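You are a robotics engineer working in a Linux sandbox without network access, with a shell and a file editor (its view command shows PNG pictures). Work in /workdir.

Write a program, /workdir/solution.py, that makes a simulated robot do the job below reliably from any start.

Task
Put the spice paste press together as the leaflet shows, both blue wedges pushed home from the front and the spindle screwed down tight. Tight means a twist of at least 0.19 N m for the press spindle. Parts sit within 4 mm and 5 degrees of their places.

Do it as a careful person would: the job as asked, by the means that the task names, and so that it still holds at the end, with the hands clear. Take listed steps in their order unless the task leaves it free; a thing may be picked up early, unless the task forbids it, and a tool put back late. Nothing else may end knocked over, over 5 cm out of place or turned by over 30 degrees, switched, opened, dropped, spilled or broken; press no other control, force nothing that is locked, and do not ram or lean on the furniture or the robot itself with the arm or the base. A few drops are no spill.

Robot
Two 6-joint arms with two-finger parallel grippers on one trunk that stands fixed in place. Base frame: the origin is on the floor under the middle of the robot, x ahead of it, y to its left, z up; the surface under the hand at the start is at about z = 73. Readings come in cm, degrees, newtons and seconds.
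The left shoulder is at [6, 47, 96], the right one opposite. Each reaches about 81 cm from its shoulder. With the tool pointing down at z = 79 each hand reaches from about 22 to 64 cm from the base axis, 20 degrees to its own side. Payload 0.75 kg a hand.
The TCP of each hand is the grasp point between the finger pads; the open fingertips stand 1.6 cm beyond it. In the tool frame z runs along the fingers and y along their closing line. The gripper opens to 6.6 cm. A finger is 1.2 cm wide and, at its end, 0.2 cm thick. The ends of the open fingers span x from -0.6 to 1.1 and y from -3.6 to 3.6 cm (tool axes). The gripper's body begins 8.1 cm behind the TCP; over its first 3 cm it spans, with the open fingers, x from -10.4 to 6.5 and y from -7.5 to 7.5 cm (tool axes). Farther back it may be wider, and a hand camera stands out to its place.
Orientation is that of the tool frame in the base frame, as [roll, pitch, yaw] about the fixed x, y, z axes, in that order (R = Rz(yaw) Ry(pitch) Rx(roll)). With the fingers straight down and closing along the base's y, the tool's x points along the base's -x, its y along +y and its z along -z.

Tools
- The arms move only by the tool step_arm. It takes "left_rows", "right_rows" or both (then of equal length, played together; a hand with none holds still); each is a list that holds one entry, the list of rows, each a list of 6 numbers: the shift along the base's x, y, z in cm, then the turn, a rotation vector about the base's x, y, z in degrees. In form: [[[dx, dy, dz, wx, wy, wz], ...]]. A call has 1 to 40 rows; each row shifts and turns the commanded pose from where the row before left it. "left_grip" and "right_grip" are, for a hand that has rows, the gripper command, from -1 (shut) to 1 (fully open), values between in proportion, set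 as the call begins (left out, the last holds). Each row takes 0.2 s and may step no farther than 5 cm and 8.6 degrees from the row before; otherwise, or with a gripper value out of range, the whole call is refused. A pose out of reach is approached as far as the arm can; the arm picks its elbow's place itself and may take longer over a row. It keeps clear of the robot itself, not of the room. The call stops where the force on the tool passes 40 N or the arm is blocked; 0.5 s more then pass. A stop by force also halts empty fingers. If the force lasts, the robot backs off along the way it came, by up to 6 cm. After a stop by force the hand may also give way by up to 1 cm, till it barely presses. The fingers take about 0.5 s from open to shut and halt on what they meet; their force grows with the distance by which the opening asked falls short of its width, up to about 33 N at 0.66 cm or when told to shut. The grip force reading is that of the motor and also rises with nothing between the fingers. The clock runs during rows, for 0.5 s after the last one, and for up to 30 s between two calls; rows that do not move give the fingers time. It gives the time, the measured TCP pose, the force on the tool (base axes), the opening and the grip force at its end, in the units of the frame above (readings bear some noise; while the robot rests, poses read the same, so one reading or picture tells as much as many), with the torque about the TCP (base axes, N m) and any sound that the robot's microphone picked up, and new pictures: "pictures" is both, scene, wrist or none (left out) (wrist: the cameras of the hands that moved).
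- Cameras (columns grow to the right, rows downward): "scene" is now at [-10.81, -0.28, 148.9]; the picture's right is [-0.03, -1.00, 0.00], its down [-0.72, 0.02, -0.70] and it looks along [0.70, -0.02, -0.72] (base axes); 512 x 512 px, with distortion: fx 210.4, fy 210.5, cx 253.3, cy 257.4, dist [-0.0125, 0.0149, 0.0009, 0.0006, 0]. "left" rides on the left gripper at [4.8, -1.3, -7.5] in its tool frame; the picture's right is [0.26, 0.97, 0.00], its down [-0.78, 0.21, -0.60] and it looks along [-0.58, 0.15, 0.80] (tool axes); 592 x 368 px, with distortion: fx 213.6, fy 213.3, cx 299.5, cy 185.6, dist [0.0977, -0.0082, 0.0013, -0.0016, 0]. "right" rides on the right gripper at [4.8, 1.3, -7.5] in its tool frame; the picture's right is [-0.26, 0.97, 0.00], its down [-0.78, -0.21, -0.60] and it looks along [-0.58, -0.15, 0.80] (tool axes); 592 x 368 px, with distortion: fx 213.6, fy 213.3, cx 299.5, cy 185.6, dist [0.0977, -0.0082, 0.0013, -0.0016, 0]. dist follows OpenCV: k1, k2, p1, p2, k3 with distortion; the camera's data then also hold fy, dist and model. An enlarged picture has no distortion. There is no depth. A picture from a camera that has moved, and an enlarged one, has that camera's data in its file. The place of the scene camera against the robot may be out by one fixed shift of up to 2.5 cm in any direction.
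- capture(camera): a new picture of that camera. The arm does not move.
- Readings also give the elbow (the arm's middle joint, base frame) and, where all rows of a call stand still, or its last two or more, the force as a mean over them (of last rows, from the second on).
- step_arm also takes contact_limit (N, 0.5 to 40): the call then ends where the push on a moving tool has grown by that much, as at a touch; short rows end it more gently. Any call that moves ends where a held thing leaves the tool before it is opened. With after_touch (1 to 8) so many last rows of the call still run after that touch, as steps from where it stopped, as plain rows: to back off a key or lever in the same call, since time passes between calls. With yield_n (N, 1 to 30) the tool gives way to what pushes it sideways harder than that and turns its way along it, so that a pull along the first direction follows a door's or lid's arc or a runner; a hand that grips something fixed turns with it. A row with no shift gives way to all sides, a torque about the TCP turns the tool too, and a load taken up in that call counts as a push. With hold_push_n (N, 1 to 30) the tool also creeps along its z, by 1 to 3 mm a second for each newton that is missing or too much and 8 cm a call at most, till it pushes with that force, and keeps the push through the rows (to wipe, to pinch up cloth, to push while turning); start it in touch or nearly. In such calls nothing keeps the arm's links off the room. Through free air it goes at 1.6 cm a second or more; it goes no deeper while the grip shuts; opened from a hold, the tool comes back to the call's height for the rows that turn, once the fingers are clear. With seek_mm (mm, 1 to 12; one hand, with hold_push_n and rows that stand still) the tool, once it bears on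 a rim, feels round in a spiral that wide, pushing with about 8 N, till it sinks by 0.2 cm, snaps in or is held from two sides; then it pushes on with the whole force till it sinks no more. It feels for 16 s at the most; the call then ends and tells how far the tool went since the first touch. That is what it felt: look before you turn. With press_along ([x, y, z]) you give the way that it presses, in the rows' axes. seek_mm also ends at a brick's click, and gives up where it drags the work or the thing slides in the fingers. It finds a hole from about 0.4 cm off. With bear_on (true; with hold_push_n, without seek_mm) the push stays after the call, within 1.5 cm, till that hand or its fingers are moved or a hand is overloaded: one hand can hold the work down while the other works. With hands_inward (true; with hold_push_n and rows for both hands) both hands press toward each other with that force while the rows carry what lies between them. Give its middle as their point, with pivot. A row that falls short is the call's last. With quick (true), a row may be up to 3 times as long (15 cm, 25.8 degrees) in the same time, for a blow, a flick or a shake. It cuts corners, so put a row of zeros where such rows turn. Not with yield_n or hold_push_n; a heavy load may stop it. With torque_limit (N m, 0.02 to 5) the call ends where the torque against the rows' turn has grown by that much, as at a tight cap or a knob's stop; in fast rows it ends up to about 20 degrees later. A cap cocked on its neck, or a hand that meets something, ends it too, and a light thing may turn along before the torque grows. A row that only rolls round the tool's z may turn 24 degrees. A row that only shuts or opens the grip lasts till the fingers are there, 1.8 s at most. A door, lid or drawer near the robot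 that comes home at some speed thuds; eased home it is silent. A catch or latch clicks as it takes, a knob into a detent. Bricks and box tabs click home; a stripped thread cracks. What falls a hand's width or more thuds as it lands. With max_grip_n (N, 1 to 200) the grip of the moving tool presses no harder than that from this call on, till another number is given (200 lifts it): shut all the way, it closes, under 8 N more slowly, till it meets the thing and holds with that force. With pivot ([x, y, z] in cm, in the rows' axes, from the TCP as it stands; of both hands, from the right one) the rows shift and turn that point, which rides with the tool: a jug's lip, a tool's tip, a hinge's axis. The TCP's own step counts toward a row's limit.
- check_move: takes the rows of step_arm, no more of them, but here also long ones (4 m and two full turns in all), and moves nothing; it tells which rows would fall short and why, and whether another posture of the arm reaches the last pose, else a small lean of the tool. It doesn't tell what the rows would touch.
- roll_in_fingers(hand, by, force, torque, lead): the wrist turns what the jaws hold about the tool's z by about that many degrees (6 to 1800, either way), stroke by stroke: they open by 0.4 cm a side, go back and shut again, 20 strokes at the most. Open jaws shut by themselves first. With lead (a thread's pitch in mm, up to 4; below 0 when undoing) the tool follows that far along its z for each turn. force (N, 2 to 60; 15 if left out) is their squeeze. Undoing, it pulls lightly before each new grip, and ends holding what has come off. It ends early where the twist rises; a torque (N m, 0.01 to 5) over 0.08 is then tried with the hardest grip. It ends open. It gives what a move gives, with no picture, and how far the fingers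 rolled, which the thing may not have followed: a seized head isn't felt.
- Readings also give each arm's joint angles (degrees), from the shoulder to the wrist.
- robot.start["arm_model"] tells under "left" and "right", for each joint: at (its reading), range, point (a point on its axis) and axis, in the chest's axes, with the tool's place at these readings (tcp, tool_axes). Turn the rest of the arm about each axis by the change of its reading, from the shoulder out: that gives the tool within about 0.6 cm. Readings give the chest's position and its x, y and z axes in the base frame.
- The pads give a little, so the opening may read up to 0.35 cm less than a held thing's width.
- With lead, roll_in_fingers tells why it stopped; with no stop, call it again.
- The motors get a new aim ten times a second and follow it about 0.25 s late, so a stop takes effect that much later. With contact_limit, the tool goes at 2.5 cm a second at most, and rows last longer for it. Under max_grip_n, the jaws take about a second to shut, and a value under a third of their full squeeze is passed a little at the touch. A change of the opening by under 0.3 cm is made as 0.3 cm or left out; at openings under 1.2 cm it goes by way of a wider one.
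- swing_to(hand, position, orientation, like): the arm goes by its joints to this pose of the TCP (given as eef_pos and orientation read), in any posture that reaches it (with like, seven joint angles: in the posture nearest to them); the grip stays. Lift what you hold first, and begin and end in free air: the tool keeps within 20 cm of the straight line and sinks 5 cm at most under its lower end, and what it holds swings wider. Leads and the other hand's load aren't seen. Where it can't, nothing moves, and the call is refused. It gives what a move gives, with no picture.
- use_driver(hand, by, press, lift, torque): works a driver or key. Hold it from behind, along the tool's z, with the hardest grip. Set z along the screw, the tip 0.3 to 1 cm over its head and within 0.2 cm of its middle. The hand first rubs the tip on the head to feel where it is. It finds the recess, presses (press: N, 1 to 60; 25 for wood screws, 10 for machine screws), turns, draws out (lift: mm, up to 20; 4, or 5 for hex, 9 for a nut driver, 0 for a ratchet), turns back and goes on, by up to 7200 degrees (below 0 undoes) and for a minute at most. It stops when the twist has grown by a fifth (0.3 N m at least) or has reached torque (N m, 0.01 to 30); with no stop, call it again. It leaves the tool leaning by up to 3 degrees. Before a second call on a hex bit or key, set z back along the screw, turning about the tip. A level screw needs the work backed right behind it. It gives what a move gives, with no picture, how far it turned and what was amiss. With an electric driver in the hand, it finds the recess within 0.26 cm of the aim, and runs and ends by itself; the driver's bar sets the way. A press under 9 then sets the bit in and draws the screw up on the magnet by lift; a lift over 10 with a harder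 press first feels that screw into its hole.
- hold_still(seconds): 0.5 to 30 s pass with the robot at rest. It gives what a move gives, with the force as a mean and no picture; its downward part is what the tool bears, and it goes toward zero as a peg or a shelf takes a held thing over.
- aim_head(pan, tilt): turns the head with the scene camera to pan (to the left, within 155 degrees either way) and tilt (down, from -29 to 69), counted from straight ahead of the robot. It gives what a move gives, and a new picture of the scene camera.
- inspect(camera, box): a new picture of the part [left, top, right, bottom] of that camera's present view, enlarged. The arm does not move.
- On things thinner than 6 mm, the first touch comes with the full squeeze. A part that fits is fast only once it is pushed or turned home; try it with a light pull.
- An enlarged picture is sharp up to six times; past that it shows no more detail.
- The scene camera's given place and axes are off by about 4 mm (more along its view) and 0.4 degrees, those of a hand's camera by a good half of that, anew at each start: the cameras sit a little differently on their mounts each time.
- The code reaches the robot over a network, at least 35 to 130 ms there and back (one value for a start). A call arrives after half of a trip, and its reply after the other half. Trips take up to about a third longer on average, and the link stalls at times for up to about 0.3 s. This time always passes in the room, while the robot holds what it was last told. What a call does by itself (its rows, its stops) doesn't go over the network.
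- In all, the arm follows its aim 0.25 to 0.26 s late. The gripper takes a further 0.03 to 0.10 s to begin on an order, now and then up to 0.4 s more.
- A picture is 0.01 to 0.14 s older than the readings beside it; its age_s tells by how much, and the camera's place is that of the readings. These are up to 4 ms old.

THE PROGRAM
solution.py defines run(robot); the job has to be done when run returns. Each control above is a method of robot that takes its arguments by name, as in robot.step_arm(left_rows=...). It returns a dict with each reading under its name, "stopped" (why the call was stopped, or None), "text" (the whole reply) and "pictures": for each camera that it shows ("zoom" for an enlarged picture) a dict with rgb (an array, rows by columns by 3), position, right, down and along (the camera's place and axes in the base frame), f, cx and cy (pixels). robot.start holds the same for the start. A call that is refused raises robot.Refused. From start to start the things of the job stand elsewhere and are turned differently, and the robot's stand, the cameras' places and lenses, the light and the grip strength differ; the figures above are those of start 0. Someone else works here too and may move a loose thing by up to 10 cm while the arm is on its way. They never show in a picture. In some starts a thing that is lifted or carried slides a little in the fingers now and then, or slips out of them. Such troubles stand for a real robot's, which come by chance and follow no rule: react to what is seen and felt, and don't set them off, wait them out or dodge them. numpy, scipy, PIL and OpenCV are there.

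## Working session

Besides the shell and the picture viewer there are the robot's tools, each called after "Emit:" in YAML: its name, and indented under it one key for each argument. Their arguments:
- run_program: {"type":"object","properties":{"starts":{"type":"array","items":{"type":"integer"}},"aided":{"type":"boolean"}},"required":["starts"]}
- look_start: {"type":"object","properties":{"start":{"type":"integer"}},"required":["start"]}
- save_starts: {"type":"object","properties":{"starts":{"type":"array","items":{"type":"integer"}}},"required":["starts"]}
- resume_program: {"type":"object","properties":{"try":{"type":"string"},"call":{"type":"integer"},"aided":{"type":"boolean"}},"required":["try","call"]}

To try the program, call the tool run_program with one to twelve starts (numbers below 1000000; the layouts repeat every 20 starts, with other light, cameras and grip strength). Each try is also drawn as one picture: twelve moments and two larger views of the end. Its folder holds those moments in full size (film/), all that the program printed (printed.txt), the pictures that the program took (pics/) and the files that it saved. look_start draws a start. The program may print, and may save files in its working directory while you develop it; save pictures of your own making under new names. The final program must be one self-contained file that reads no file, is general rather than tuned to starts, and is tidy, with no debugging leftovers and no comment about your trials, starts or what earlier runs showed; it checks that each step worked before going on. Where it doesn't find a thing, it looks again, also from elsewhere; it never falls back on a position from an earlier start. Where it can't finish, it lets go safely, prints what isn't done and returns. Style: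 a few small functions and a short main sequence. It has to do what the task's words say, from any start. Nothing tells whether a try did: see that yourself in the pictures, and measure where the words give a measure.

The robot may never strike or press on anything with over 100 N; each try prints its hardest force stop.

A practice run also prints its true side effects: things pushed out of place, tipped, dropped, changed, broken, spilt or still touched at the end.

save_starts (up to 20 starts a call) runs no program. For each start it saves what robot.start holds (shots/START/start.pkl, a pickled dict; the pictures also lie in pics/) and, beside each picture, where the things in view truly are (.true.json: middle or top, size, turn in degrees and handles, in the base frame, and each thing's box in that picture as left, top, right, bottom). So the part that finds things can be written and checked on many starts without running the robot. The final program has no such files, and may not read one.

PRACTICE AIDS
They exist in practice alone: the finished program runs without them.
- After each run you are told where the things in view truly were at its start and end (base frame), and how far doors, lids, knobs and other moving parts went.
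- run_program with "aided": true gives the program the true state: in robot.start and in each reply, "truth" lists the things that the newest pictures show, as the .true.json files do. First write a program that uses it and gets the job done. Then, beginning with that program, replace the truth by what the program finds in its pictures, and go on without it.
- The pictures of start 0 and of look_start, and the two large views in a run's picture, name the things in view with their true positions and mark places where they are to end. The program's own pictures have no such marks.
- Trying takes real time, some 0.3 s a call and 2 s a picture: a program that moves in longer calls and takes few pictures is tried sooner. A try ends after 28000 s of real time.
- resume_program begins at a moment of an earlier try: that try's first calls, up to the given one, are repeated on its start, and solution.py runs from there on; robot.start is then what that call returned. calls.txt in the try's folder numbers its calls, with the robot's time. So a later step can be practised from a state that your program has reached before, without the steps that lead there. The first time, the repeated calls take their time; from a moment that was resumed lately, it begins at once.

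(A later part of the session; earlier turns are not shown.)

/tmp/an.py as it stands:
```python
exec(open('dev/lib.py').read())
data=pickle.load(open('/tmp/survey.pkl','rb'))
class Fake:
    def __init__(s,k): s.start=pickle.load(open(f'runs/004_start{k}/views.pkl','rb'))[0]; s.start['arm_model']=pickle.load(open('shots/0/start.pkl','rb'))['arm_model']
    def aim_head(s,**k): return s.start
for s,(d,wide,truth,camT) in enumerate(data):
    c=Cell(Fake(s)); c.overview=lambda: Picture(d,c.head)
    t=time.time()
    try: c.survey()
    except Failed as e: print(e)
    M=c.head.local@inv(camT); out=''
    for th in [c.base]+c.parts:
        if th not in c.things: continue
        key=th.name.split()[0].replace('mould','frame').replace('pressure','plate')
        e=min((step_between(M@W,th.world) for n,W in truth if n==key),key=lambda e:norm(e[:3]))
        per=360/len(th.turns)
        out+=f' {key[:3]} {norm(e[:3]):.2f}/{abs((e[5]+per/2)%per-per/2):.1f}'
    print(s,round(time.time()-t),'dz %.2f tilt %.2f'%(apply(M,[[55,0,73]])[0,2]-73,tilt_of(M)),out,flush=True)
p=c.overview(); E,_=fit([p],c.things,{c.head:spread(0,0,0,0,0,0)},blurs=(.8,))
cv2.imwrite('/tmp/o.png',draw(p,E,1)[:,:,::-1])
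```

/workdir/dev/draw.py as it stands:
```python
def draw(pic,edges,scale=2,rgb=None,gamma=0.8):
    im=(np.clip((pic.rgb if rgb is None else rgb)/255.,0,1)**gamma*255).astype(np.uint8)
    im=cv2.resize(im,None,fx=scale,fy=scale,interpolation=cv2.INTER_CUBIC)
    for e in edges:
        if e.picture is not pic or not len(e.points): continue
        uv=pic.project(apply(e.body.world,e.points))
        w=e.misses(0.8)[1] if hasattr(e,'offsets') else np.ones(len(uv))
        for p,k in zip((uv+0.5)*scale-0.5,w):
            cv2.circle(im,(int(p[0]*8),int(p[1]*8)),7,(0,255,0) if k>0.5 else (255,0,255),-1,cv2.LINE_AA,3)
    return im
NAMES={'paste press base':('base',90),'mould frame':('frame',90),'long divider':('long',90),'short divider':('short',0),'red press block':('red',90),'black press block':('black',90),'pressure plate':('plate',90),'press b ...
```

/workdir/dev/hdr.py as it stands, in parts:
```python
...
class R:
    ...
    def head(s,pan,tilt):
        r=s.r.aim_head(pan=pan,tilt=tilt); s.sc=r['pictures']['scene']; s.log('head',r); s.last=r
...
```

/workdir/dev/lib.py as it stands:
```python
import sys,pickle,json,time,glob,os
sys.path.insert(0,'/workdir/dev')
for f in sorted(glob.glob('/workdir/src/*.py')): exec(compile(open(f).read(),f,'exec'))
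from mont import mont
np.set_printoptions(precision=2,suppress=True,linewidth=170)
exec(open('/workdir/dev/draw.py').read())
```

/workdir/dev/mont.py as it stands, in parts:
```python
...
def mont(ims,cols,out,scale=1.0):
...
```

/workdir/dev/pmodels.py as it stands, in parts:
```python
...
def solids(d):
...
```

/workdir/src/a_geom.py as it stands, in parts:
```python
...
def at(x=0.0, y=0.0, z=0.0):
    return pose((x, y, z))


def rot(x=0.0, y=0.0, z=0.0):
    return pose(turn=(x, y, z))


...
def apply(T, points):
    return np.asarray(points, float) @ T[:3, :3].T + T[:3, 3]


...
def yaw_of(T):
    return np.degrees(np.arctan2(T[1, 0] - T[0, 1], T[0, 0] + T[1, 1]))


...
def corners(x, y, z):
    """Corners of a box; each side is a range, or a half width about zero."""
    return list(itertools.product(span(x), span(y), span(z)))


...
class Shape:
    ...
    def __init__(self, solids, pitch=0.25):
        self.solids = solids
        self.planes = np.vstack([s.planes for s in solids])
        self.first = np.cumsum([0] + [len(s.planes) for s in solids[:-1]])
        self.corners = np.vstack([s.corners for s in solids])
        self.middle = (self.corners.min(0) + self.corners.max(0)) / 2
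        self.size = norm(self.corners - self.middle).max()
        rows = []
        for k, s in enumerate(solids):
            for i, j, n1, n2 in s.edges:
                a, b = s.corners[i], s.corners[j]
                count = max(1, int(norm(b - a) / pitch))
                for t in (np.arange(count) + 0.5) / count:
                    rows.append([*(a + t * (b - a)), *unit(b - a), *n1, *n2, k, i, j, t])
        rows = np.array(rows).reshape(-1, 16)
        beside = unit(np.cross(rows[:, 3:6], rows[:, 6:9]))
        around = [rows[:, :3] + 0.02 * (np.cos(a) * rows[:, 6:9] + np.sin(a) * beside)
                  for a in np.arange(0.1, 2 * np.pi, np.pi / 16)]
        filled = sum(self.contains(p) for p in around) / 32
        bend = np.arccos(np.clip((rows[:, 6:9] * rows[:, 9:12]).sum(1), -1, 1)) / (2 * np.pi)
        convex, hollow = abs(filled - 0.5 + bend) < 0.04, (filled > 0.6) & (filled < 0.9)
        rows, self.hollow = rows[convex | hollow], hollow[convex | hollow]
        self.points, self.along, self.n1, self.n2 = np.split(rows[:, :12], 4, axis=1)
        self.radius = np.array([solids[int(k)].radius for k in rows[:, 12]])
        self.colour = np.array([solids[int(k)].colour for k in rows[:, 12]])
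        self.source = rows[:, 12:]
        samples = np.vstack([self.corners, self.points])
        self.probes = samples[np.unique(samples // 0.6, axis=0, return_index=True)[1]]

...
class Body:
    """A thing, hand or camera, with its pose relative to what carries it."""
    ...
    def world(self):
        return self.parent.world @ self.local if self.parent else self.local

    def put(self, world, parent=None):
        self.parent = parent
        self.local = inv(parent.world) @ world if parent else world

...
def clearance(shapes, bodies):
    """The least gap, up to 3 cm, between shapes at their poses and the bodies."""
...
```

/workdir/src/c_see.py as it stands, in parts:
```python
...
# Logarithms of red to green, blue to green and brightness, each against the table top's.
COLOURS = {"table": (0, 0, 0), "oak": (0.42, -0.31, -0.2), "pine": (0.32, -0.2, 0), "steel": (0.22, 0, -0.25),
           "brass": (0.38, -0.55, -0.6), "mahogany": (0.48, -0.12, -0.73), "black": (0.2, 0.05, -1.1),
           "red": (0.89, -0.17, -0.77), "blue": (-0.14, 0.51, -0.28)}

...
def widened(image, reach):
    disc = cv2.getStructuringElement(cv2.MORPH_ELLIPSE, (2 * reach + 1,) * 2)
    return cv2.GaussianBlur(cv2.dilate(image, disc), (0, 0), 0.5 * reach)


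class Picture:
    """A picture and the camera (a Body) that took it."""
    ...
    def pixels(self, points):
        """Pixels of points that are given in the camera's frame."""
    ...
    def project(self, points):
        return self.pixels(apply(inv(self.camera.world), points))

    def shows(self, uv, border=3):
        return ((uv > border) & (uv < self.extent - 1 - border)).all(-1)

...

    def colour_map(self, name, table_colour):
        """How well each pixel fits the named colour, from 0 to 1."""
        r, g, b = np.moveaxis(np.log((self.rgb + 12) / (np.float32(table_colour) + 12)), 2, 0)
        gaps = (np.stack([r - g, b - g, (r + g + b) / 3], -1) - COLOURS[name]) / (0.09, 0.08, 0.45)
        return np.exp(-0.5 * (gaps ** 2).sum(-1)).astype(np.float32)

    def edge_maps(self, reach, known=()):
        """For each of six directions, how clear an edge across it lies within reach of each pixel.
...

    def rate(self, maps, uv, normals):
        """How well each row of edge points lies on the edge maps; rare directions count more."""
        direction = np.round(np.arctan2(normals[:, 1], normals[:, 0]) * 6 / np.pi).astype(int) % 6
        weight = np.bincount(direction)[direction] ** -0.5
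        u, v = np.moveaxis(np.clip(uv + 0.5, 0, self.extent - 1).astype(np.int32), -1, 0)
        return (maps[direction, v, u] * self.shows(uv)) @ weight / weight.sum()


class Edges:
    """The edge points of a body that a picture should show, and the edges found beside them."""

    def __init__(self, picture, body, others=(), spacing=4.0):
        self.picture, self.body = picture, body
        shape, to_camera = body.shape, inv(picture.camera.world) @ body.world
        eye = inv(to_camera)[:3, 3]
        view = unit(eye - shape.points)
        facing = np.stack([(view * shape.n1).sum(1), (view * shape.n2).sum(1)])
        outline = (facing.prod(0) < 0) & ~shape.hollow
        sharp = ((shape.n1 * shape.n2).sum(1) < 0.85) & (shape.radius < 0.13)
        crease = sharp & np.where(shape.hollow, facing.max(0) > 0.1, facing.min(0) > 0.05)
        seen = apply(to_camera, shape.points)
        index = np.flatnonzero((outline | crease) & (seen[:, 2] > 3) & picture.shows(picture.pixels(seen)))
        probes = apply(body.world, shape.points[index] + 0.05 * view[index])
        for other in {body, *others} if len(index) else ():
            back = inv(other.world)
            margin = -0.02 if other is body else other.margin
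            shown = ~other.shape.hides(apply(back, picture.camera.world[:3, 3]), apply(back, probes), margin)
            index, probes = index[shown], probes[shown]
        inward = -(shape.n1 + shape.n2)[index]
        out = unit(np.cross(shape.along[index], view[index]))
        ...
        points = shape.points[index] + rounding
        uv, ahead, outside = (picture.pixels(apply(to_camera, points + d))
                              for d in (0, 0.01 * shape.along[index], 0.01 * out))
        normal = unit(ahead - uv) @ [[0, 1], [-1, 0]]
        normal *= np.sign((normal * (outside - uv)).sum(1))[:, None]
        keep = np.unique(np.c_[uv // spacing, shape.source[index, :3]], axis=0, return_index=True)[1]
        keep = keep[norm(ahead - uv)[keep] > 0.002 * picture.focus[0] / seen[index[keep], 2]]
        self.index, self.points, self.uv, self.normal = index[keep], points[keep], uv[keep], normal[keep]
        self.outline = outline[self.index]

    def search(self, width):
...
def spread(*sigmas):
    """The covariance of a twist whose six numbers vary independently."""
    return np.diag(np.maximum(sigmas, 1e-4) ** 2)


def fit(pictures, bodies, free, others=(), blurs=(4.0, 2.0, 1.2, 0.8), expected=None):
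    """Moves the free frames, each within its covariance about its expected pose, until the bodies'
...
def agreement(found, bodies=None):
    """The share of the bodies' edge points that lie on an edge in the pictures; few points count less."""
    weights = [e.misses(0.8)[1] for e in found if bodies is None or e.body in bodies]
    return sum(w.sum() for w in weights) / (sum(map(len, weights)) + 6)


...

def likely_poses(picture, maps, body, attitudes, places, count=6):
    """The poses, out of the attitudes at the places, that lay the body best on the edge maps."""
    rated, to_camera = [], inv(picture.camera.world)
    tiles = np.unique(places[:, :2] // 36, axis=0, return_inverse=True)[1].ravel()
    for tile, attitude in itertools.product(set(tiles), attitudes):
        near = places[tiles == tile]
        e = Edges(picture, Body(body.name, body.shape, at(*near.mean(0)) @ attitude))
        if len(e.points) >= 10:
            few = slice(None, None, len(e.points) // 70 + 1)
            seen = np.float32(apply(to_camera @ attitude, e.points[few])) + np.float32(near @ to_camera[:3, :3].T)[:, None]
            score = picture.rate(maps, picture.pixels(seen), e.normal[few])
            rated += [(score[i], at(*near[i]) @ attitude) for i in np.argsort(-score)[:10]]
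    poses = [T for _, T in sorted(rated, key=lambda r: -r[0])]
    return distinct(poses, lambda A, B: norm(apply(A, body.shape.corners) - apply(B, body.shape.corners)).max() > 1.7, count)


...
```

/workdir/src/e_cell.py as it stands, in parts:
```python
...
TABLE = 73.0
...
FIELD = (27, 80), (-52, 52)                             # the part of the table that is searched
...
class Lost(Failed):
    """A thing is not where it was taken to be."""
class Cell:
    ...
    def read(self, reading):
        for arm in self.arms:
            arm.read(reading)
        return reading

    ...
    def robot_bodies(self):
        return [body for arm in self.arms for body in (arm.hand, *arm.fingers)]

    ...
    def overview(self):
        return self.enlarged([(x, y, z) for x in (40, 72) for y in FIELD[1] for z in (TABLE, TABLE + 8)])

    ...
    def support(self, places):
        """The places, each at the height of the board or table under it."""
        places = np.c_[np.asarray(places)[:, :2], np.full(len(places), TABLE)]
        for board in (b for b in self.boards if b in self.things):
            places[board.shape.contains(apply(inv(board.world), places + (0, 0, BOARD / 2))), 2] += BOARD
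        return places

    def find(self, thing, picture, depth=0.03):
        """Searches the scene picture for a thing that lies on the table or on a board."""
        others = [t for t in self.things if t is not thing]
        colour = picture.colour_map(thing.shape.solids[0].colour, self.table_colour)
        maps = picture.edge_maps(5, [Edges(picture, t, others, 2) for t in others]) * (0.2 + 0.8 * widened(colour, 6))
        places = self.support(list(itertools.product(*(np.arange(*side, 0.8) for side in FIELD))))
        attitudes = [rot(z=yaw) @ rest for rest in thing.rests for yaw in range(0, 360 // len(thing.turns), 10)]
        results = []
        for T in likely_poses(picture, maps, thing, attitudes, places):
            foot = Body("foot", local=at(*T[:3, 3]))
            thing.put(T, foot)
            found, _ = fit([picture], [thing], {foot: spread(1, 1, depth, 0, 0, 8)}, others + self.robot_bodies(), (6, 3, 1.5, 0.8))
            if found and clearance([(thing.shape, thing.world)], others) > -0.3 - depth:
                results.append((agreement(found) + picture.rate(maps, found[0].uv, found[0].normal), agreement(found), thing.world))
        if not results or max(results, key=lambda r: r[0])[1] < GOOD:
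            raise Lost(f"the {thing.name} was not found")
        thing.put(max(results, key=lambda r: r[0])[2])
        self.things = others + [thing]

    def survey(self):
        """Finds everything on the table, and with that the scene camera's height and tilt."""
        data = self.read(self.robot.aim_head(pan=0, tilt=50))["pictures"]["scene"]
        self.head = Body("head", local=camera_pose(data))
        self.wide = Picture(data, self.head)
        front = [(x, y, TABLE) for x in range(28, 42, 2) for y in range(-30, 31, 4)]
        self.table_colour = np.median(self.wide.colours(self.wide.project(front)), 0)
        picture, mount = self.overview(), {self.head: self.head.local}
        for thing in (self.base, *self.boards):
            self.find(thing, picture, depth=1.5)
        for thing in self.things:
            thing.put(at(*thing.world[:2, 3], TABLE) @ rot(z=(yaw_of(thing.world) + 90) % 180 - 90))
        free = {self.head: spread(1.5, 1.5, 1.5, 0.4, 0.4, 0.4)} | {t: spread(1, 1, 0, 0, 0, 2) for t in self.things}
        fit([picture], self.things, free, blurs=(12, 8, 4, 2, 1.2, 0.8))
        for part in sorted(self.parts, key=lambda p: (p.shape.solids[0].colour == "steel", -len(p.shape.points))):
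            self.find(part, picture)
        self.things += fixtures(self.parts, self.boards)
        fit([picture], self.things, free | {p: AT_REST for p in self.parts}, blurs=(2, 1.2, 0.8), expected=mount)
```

```bash
cd /workdir && python3 - <<'E'
s=open('src/c_see.py').read()
s=s.replace('''COLOURS = {"table": (0, 0, 0), "oak": (0.42, -0.31, -0.2), "pine": (0.32, -0.2, 0), "steel": (0.22, 0, -0.25),
           "brass": (0.38, -0.55, -0.6), "mahogany": (0.48, -0.12, -0.73), "black": (0.2, 0.05, -1.1),
           "red": (0.89, -0.17, -0.77), "blue": (-0.14, 0.51, -0.28)}''','''COLOURS = {"oak": (0.37, -0.2, -0.1), "pine": (0.3, -0.19, 0.1), "steel": (0.24, -0.01, -0.25),
           "mahogany": (0.48, -0.12, -0.73), "black": (0.2, 0.05, -1.1), "red": (0.89, -0.17, -0.77),
           "blue": (-0.14, 0.51, -0.28)}''')
s=s.replace('''        return np.exp(-0.5 * (gaps ** 2).sum(-1)).astype(np.float32)
''','''        fits = np.exp(-0.5 * (gaps ** 2).sum(-1)).astype(np.float32)
        return cv2.GaussianBlur(cv2.morphologyEx(fits, cv2.MORPH_OPEN, np.ones((4, 4))), (0, 0), 2)
''')
old=s[s.index('    def rate(self, maps'):s.index('class Edges:')]
new='''    def rate(self, maps, uv, normals, colour=None, outline=None):
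        """How well each row of edge points lies on the edge maps, with the colour inside its outline
        and not outside. Rare directions count more."""
        def sample(image, points, *layer):
            u, v = np.moveaxis(np.clip(points + 0.5, 0, self.extent - 1).astype(np.int32), -1, 0)
            return image[(*layer, v, u)]

        direction = np.round(np.arctan2(normals[:, 1], normals[:, 0]) * 6 / np.pi).astype(int) % 6
        weight = np.bincount(direction)[direction] ** -0.5
        score = sample(maps, uv, direction)
        if colour is not None:
            beside = np.float32(6 * normals)
            score = 0.6 * score + outline * (sample(colour, uv - beside) - 0.7 * sample(colour, uv + beside))
        return (score * self.shows(uv)) @ weight / weight.sum()


'''
s=s.replace(old,new)
s=s.replace('def likely_poses(picture, maps, body,','def likely_poses(picture, maps, colour, body,')
s=s.replace('picture.pixels(seen), e.normal[few])','picture.pixels(seen), e.normal[few], colour, e.bounds[few])')
s=s.replace('''        self.outline = outline[self.index]
''','''        self.bounds = outline[self.index] & (shape.colour[self.index] == shape.solids[0].colour)
''')
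open('src/c_see.py','w').write(s)
s=open('src/e_cell.py').read()
old=s[s.index('        maps = picture.edge_maps(5,'):s.index('        self.things = others + [thing]')]
new='''        maps = picture.edge_maps(5, [Edges(picture, t, others, 2) for t in others])
        places = self.support(list(itertools.product(*(np.arange(*side, 0.8) for side in FIELD))))
        places = places[widened(colour, 10 * int(thing.shape.size)).T[tuple(picture.nearest(picture.project(places)))] > 0.3]
        yaws = np.arange(0, 360 / len(thing.turns), min(15, 70 / thing.shape.size))
        best = 0.0, None
        for T in likely_poses(picture, maps, colour, thing, [rot(z=a) @ rest for rest in thing.rests for a in yaws], places):
            foot = Body("foot", local=at(*T[:3, 3]))
            trial = Body(thing.name, thing.shape, inv(foot.local) @ T, foot)
            found, _ = fit([picture], [trial], {foot: spread(1, 1, depth, 0, 0, 8)}, others + self.robot_bodies(), (6, 3, 1.5, 0.8))
            if agreement(found) > 0.4 and clearance([(thing.shape, trial.world)], others) > -0.3 - 2 * depth:
                score = agreement(found) + picture.rate(maps, found[0].uv, found[0].normal, colour, found[0].bounds)
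                best = max(best, (score, trial.world), key=lambda b: b[0])
        DEBUG and print(thing.name[:5], round(best[0], 2), end=" ")
        if best[0] < 0.8:
            raise Lost(f"the {thing.name} was not found")
        thing.put(best[1])
'''
s=s.replace(old,new)
open('src/e_cell.py','w').write(s)
s=open('src/c_see.py').read()
s=s.replace('''        def sample(image, points, *layer):
            u, v = np.moveaxis(np.clip(points + 0.5, 0, self.extent - 1).astype(np.int32), -1, 0)
            return image[(*layer, v, u)]

''','')
s=s.replace("score = sample(maps, uv, direction)","score = self.sample(maps, uv, direction)").replace("(sample(colour, uv - beside) - 0.7 * sample(colour, uv + beside))","(self.sample(colour, uv - beside) - 0.7 * self.sample(colour, uv + beside))")
s=s.replace('''    def colour_map(''','''    def sample(self, image, uv, *layer):
        u, v = np.moveaxis(np.clip(uv + 0.5, 0, self.extent - 1).astype(np.int32), -1, 0)
        return image[(*layer, v, u)]

    def colour_map(''')
open('src/c_see.py','w').write(s)
s=open('src/e_cell.py').read()
s=s.replace("places[widened(colour, 10 * int(thing.shape.size)).T[tuple(picture.nearest(picture.project(places)))] > 0.3]","places[picture.sample(cv2.dilate(colour, np.ones((99, 99))), picture.project(places)) > 0.4]")
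open('src/e_cell.py','w').write(s)
E
echo "DEBUG=True" >> dev/draw.py; python3 /tmp/an.py
```

```text
base 1.22 board 1.58 board 1.65 mould 1.35 spind 1.19 beam 1.41 red b 1.37 red b 1.26 black 1.33 black 1.31 wedge 1.43 wedge 1.41 press 1.16 long  1.24 short 1.24 0 16 dz -0.01 tilt 0.22  bas 0.04/0.2 fra 0.14/0.2 lon 0.20/0.2 sho 0.19/0.1 red 0.92/0.4 red 0.93/0.7 bla 0.93/0.6 bla 0.91/0.6 pla 1.02/0.1 bea 0.88/0.2 wed 0.10/0.4 wed 0.07/0.5 spi 0.11/0.2
base 1.22 board 1.54 board 1.47 mould 1.39 spind 1.18 beam 1.36 red b 1.28 red b 1.27 black 1.34 black 1.11 wedge 1.59 wedge 1.52 press 1.22 long  0.71 the long divider was not found
1 15 dz 0.10 tilt 0.10  bas 0.16/0.1 fra 0.14/0.1 red 0.17/0.4 red 0.16/0.3 bla 0.18/0.4 bla 0.18/0.4 pla 0.16/0.3 bea 0.08/0.2 wed 0.14/0.3 wed 0.14/0.3 spi 0.15/1.0
base 1.2 board 1.59 board 1.57 mould 1.34 spind 1.17 beam 1.43 red b 1.43 red b 1.31 black 1.33 black 1.29 wedge 1.43 wedge 1.43 press 1.11 long  1.19 short 1.19 2 15 dz 0.15 tilt 0.18  bas 0.24/0.0 fra 0.18/0.1 lon 0.22/0.0 sho 0.22/0.1 red 0.24/0.4 red 0.29/0.3 bla 0.26/0.2 bla 0.23/0.2 pla 0.19/0.4 bea 0.17/0.4 wed 0.18/0.8 wed 0.18/0.5 spi 0.19/0.4
base 1.23 board 1.61 board 1.48 mould 1.35 spind 1.14 beam 1.4 red b 1.41 red b 1.33 black 1.35 black 1.34 wedge 1.5 wedge 1.44 press 1.13 long  1.21 short 1.22 3 15 dz 0.13 tilt 0.05  bas 0.19/0.0 fra 0.19/0.1 lon 0.19/0.0 sho 0.17/0.1 red 0.20/0.3 red 0.22/0.3 bla 0.19/0.3 bla 0.23/0.4 pla 0.23/0.3 bea 0.17/0.3 wed 0.16/0.4 wed 0.15/0.1 spi 0.17/0.0
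base 1.15 board 1.5 board 1.47 mould 1.28 spind 1.06 beam 1.42 red b 1.32 red b 1.3 black 1.32 black 1.28 wedge 1.4 wedge 1.41 press 1.12 long  1.21 short 1.2 4 15 dz 0.18 tilt 0.20  bas 0.30/0.0 fra 0.19/0.0 lon 0.24/0.0 sho 0.25/0.1 red 0.26/0.3 red 0.24/0.1 bla 0.32/0.1 bla 0.30/0.2 pla 0.23/0.1 bea 0.21/0.1 wed 0.21/0.5 wed 0.21/0.5 spi 0.21/0.9
base 1.13 board 1.55 board 1.59 mould 1.31 spind 1.15 beam 1.27 red b 1.27 red b 1.24 black 1.31 black 1.19 wedge 1.42 wedge 1.37 press 1.17 long  1.2 short 1.23 5 15 dz -0.02 tilt 0.21  bas 0.04/0.2 fra 0.13/0.1 lon 0.16/0.3 sho 0.15/0.1 red 0.94/0.1 red 0.86/0.3 bla 0.90/0.3 bla 0.85/0.2 pla 1.02/0.2 bea 0.88/0.2 wed 0.07/0.5 wed 0.05/0.6 spi 0.07/0.6
base 1.19 board 1.59 board 1.55 mould 1.33 spind 1.19 beam 1.44 red b 1.36 red b 1.33 black 1.39 black 1.36 wedge 1.51 wedge 1.48 press 1.28 long  1.2 short 1.22 6 14 dz 0.15 tilt 0.16  bas 0.22/0.0 fra 0.16/0.4 lon 0.22/0.4 sho 0.21/0.3 red 0.22/0.1 red 0.26/0.1 bla 0.27/0.1 bla 0.25/0.1 pla 0.21/0.1 bea 0.18/0.0 wed 0.18/0.7 wed 0.20/0.6 spi 0.19/0.4
base 1.2 board 1.56 board 1.55 mould 1.34 spind 1.16 beam 1.38 red b 1.3 red b 1.24 black 1.33 black 1.29 wedge 1.42 wedge 1.36 press 1.13 long  1.19 short 1.23 7 13 dz 0.18 tilt 0.21  bas 0.28/0.1 fra 0.20/0.0 lon 0.26/0.1 sho 0.27/0.1 red 0.27/0.3 red 0.30/0.3 bla 0.28/0.3 bla 0.26/0.2 pla 0.24/0.4 bea 0.16/0.4 wed 0.21/0.8 wed 0.21/0.6 spi 0.21/0.3
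base 1.22 board 1.58 board 1.58 mould 1.37 spind 1.13 beam 1.4 red b 1.33 red b 1.31 black 1.29 black 1.25 wedge 1.49 wedge 1.4 press 1.14 long  1.18 short 1.19 8 13 dz 0.14 tilt 0.20  bas 0.21/0.0 fra 0.11/0.1 lon 0.17/0.1 sho 0.19/0.0 red 0.23/0.1 red 0.23/0.0 bla 0.24/0.0 bla 0.20/0.2 pla 0.15/0.0 bea 0.16/0.1 wed 0.14/0.5 wed 0.15/0.7 spi 0.13/0.5
base 1.2 board 1.62 board 1.49 mould 1.33 spind 1.14 beam 1.39 red b 1.35 red b 1.28 black 1.42 black 1.35 wedge 1.48 wedge 1.43 press 1.22 long  1.21 short 1.22 9 13 dz 0.15 tilt 0.16  bas 0.24/0.0 fra 0.18/0.0 lon 0.23/0.1 sho 0.23/0.1 red 0.22/0.1 red 0.24/0.3 bla 0.27/0.1 bla 0.24/0.2 pla 0.19/0.2 bea 0.18/0.1 wed 0.19/0.3 wed 0.19/0.4 spi 0.20/0.6
```

```bash
cd /workdir && python3 - <<'E'
s=open('src/e_cell.py').read()
s=s.replace('''            if agreement(found) > 0.4 and clearance([(thing.shape, trial.world)], others) > -0.3 - 2 * depth:
                score = agreement(found) + picture.rate(maps, found[0].uv, found[0].normal, colour, found[0].bounds)
                best = max(best, (score, trial.world), key=lambda b: b[0])
''','''            if agreement(found) > 0.4:
                score = agreement(found) + picture.rate(maps, found[0].uv, found[0].normal, colour, found[0].bounds)
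                foot.local[2, 3] = T[2, 3] if thing in self.parts else TABLE
                if score > best[0] and clearance([(thing.shape, trial.world)], others) > -0.35:
                    best = score, trial.world
''')
s=s.replace('''        for thing in self.things:
            thing.put(at(*thing.world[:2, 3], TABLE) @ rot(z=(yaw_of(thing.world) + 90) % 180 - 90))
''','''        self.base.put(self.base.world @ rot(z=180 * (abs(yaw_of(self.base.world)) > 90)))
''')
open('src/e_cell.py','w').write(s)
s=open('src/a_geom.py').read()
s=s.replace("samples = np.vstack([self.corners, self.points])","samples = np.vstack([[s.corners.mean(0) for s in solids], self.corners, self.points])")
open('src/a_geom.py','w').write(s)
s=open('src/c_see.py').read()
s=s.replace("places, count=6)","places, count=10)").replace(".max() > 1.7, count)",".max() > 1.1, count)")
open('src/c_see.py','w').write(s)
E
python3 /tmp/an.py | cut -c1-400 | sed 's/^base.*long/long/'
```

```text
long  1.24 short 1.25 0 15 dz 0.12 tilt 0.05  bas 0.19/0.1 fra 0.18/0.1 lon 0.20/0.1 sho 0.20/0.1 red 0.14/0.3 red 0.17/0.6 bla 0.15/0.4 bla 0.16/0.4 pla 0.20/0.3 bea 0.15/0.4 wed 0.16/0.4 wed 0.15/0.5 spi 0.20/0.3
long divider was not found
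1 15 dz 0.10 tilt 0.10  bas 0.16/0.1 fra 0.15/0.1 red 0.17/0.4 red 0.16/0.3 bla 0.17/0.4 bla 50.45/85.7 pla 0.17/0.3 bea 0.08/0.2 wed 0.15/0.3 wed 0.14/0.3 spi 0.14/0.5
long  1.19 short 1.19 2 16 dz 0.15 tilt 0.18  bas 0.23/0.0 fra 0.17/0.1 lon 0.21/0.0 sho 0.22/0.1 red 0.23/0.3 red 0.28/0.3 bla 0.25/0.2 bla 0.22/0.3 pla 0.18/0.4 bea 0.17/0.4 wed 0.17/0.8 wed 0.18/0.5 spi 0.18/0.4
long  1.22 short 1.21 3 16 dz 0.13 tilt 0.04  bas 0.19/0.0 fra 0.17/0.1 lon 0.18/0.0 sho 0.18/0.0 red 0.20/0.3 red 0.21/0.3 bla 0.19/0.3 bla 0.21/0.4 pla 0.22/0.3 bea 0.18/0.3 wed 0.16/0.4 wed 0.15/0.1 spi 0.16/0.5
long  1.21 short 1.21 4 14 dz 0.19 tilt 0.21  bas 0.30/0.0 fra 0.20/0.0 lon 0.24/0.0 sho 0.26/0.0 red 0.26/0.3 red 0.24/0.0 bla 0.32/0.1 bla 0.30/0.3 pla 0.23/0.1 bea 0.22/0.1 wed 0.22/0.5 wed 0.21/0.7 spi 0.21/0.7
long  1.19 short 1.23 5 15 dz 0.12 tilt 0.06  bas 0.18/0.0 fra 0.11/0.1 lon 0.11/0.0 sho 0.12/0.1 red 0.20/0.0 red 0.18/0.1 bla 0.19/0.2 bla 0.20/0.1 pla 0.27/0.1 bea 0.20/0.1 wed 0.11/0.5 wed 0.12/0.6 spi 0.12/0.5
long  1.19 short 1.22 6 15 dz 0.14 tilt 0.16  bas 0.22/0.0 fra 0.16/0.4 lon 0.21/0.4 sho 0.21/0.3 red 0.22/0.1 red 0.25/0.1 bla 0.25/0.1 bla 0.24/0.0 pla 0.21/0.1 bea 0.18/0.0 wed 0.18/0.7 wed 0.20/0.6 spi 0.19/0.5
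long  1.18 short 1.24 7 15 dz 0.17 tilt 0.20  bas 0.26/0.0 fra 0.17/0.0 lon 0.22/0.0 sho 0.24/0.1 red 0.26/0.3 red 0.29/0.3 bla 0.27/0.3 bla 0.25/0.2 pla 0.23/0.4 bea 0.16/0.4 wed 0.19/0.8 wed 0.19/0.5 spi 0.19/0.1
long  1.18 short 1.2 8 16 dz 0.14 tilt 0.20  bas 0.21/0.0 fra 0.11/0.1 lon 0.16/0.1 sho 0.18/0.0 red 0.23/0.1 red 0.23/0.0 bla 0.24/0.1 bla 0.20/0.2 pla 0.15/0.0 bea 0.17/0.1 wed 0.14/0.5 wed 0.15/0.7 spi 0.11/0.7
long  1.23 short 1.22 9 15 dz 0.15 tilt 0.17  bas 0.24/0.0 fra 0.19/0.0 lon 0.23/0.0 sho 0.24/0.1 red 0.21/0.1 red 0.24/0.3 bla 0.26/0.1 bla 0.23/0.2 pla 0.18/0.2 bea 0.19/0.1 wed 0.19/0.2 wed 0.20/0.4 spi 0.20/0.4
```

```bash
cd /workdir && cat > /tmp/an2.py <<'E'
exec(open('/tmp/an.py').read().split('for s,(d')[0])
d,wide,truth,camT=data[1]
c=Cell(Fake(1)); c.overview=lambda: Picture(d,c.head)
try: c.survey()
except Failed as e: print(e)
p=c.overview(); E,_=fit([p],c.things,{c.head:spread(0,0,0,0,0,0)},blurs=(.8,))
mont([draw(p,E,1)[60:480],(np.dstack([p.colour_map(k,c.table_colour) for k in('oak','steel','black')])*255).astype(np.uint8)[60:480]],1,'/tmp/o.png',0.9)
print([(n,T[:3,3]) for n,T in truth])
E
python3 /tmp/an2.py
```

```text
base 1.22 board 1.54 board 1.47 mould 1.39 spind 1.18 beam 1.36 red b 1.28 red b 1.27 black 1.34 black 0.84 wedge 1.59 wedge 1.52 press 1.22 long  0.72 the long divider was not found
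[('base', array([52., -3., 73.])), ('frame', array([64.2, 32.5, 73.8])), ('long', array([54.5, 32.5, 73.8])), ('short', array([48.8, 32.5, 73.8])), ('red', array([ 49.8, -24.8,  73.8])), ('red', array([ 48.8, -39.6,  73.8])), ('black', array([ 49.3, -32.2,  73.8])), ('black', array([ 48.4, -47. ,  73.8])), ('plate', array([ 66.2, -37. ,  73.8])), ('beam', array([ 57.8, -36.5,  73.8])), ('wedge', array([51.9, 20. , 73.8])), ('wedge', array([51.9, 14.8, 73.8])), ('spindle', array([64.5, 17. , 74.8]))]
```

View /tmp/o.png

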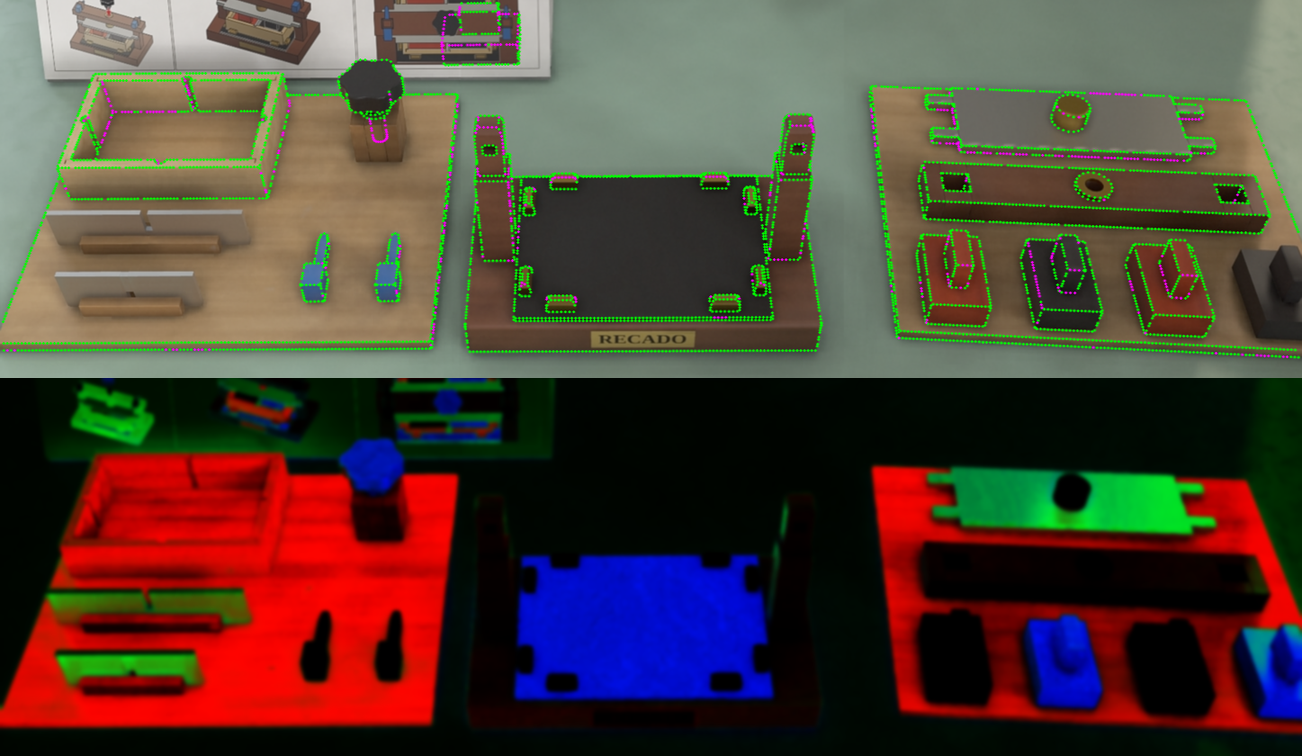

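```bash
cd /workdir && cat >> /tmp/an2.py <<'E'
th=c.parts[1]; others=c.things
colour = p.colour_map('steel', c.table_colour)
maps = p.edge_maps(5, [Edges(p, t, others, 2) for t in others])
places = c.support(list(itertools.product(*(np.arange(*side, 0.8) for side in FIELD))))
for T in likely_poses(p,maps,colour,th,[rot(z=a) for a in np.arange(0,180,70/th.shape.size)],places):
    foot = Body("foot", local=at(*T[:3, 3])); trial = Body(th.name, th.shape, inv(foot.local) @ T, foot)
    e=Edges(p,trial); r0=p.rate(maps,e.uv,e.normal,colour,e.bounds)
    found, _ = fit([p], [trial], {foot: spread(1, 1, .03, 0, 0, 8)}, others, (6, 3, 1.5, 0.8))
    print(T[:3,3],round(yaw_of(T)),round(r0,2),trial.world[:3,3],round(yaw_of(trial.world)),round(agreement(found),2),round(p.rate(maps, found[0].uv, found[0].normal, colour, found[0].bounds),2),clearance([(th.shape, trial.world)], others))
print(apply(c.head.local@inv(camT),[[54.5,32.5,73.8]]))
E
python3 /tmp/an2.py | tail -11
```

```text
[ 62.2 -39.2  73.8] 174 0.29 [ 62.92 -39.4   73.8 ] -179 0.15 0.15 -0.04544699040997768
[ 61.4 -44.8  73.8] 174 0.26 [ 60.32 -44.08  73.8 ] 167 0.15 0.22 -0.193654461402961
[53.4 32.  73.8] 0 0.41 [53.35 32.38 73.79] 0 0.72 0.47 -0.00869604468831664
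[ 62.2 -40.8  73.8] 174 0.29 [ 62.94 -42.02  73.8 ] -179 0.15 0.11 -0.055853875649508666
[54.2 32.8 73.8] 0 0.35 [53.35 32.38 73.79] 0 0.72 0.47 -0.009519414216963451
[ 62.2 -36.8  73.8] 174 0.32 [ 62.6  -37.41  73.8 ] 174 0.14 0.21 -0.045413111581685595
[73.4 11.2 73. ] 0 0.36 [73.47 11.85 73.  ] 0 0.49 0.36 0.053337900946024586
[68.6 39.2 73.8] 77 0.18 [68.49 38.94 73.8 ] 83 0.36 0.25 -0.19702726206875526
[52.6 40.  73.8] 10 0.25 [53.35 39.66 73.8 ] 0 0.47 0.29 -0.0037683584160075334
[77.4 12.  73. ] 0 0.29 [77.62 11.79 73.  ] 8 0.42 0.37 -0.3615922841255932
[[53.2  32.3  73.92]]
```

```bash
cd /workdir && python3 - <<'E'
s=open('src/c_see.py').read()
s=s.replace("others=(), spacing=4.0):","others=(), spacing=4.0, border=3):").replace("picture.shows(picture.pixels(seen)))","picture.shows(picture.pixels(seen), border))")
s=s.replace("at(*near.mean(0)) @ attitude))","at(*near.mean(0)) @ attitude), border=-np.inf)")
open('src/c_see.py','w').write(s)
s=open('src/e_cell.py').read()
s=s.replace("best[0] < 0.8:","best[0] < 0.92:")
open('src/e_cell.py','w').write(s)
E
sed -i 's/enumerate(data):/list(enumerate(data))[:3]:/' /tmp/an.py; python3 /tmp/an.py | cut -c1-400
```

```text
base 1.22 board 1.58 board 1.58 mould 1.36 spind 1.2 beam 1.44 red b 1.36 red b 1.26 black 1.33 black 1.29 wedge 1.46 wedge 1.41 press 1.16 long  1.24 short 1.25 0 17 dz 0.12 tilt 0.05  bas 0.19/0.1 fra 0.18/0.1 lon 0.20/0.1 sho 0.20/0.1 red 0.14/0.3 red 0.17/0.6 bla 0.15/0.4 bla 0.16/0.4 pla 0.20/0.3 bea 0.15/0.4 wed 0.16/0.4 wed 0.15/0.5 spi 0.20/0.3
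base 1.22 board 1.54 board 1.48 mould 1.39 spind 1.18 beam 1.36 red b 1.28 red b 1.27 black 1.34 black 0.83 the black block was not found
1 13 dz 0.10 tilt 0.10  bas 0.16/0.1 fra 0.14/0.1 red 0.17/0.4 red 0.15/0.3 bla 0.17/0.4 bea 0.08/0.2 spi 0.14/1.1
base 1.2 board 1.59 board 1.57 mould 1.34 spind 1.17 beam 1.43 red b 1.43 red b 1.31 black 1.35 black 1.29 wedge 1.43 wedge 1.43 press 1.11 long  1.19 short 1.19 2 18 dz 0.15 tilt 0.18  bas 0.23/0.0 fra 0.17/0.1 lon 0.21/0.0 sho 0.22/0.1 red 0.23/0.3 red 0.28/0.3 bla 0.25/0.2 bla 0.22/0.3 pla 0.18/0.4 bea 0.17/0.4 wed 0.17/0.8 wed 0.18/0.5 spi 0.18/0.4
```

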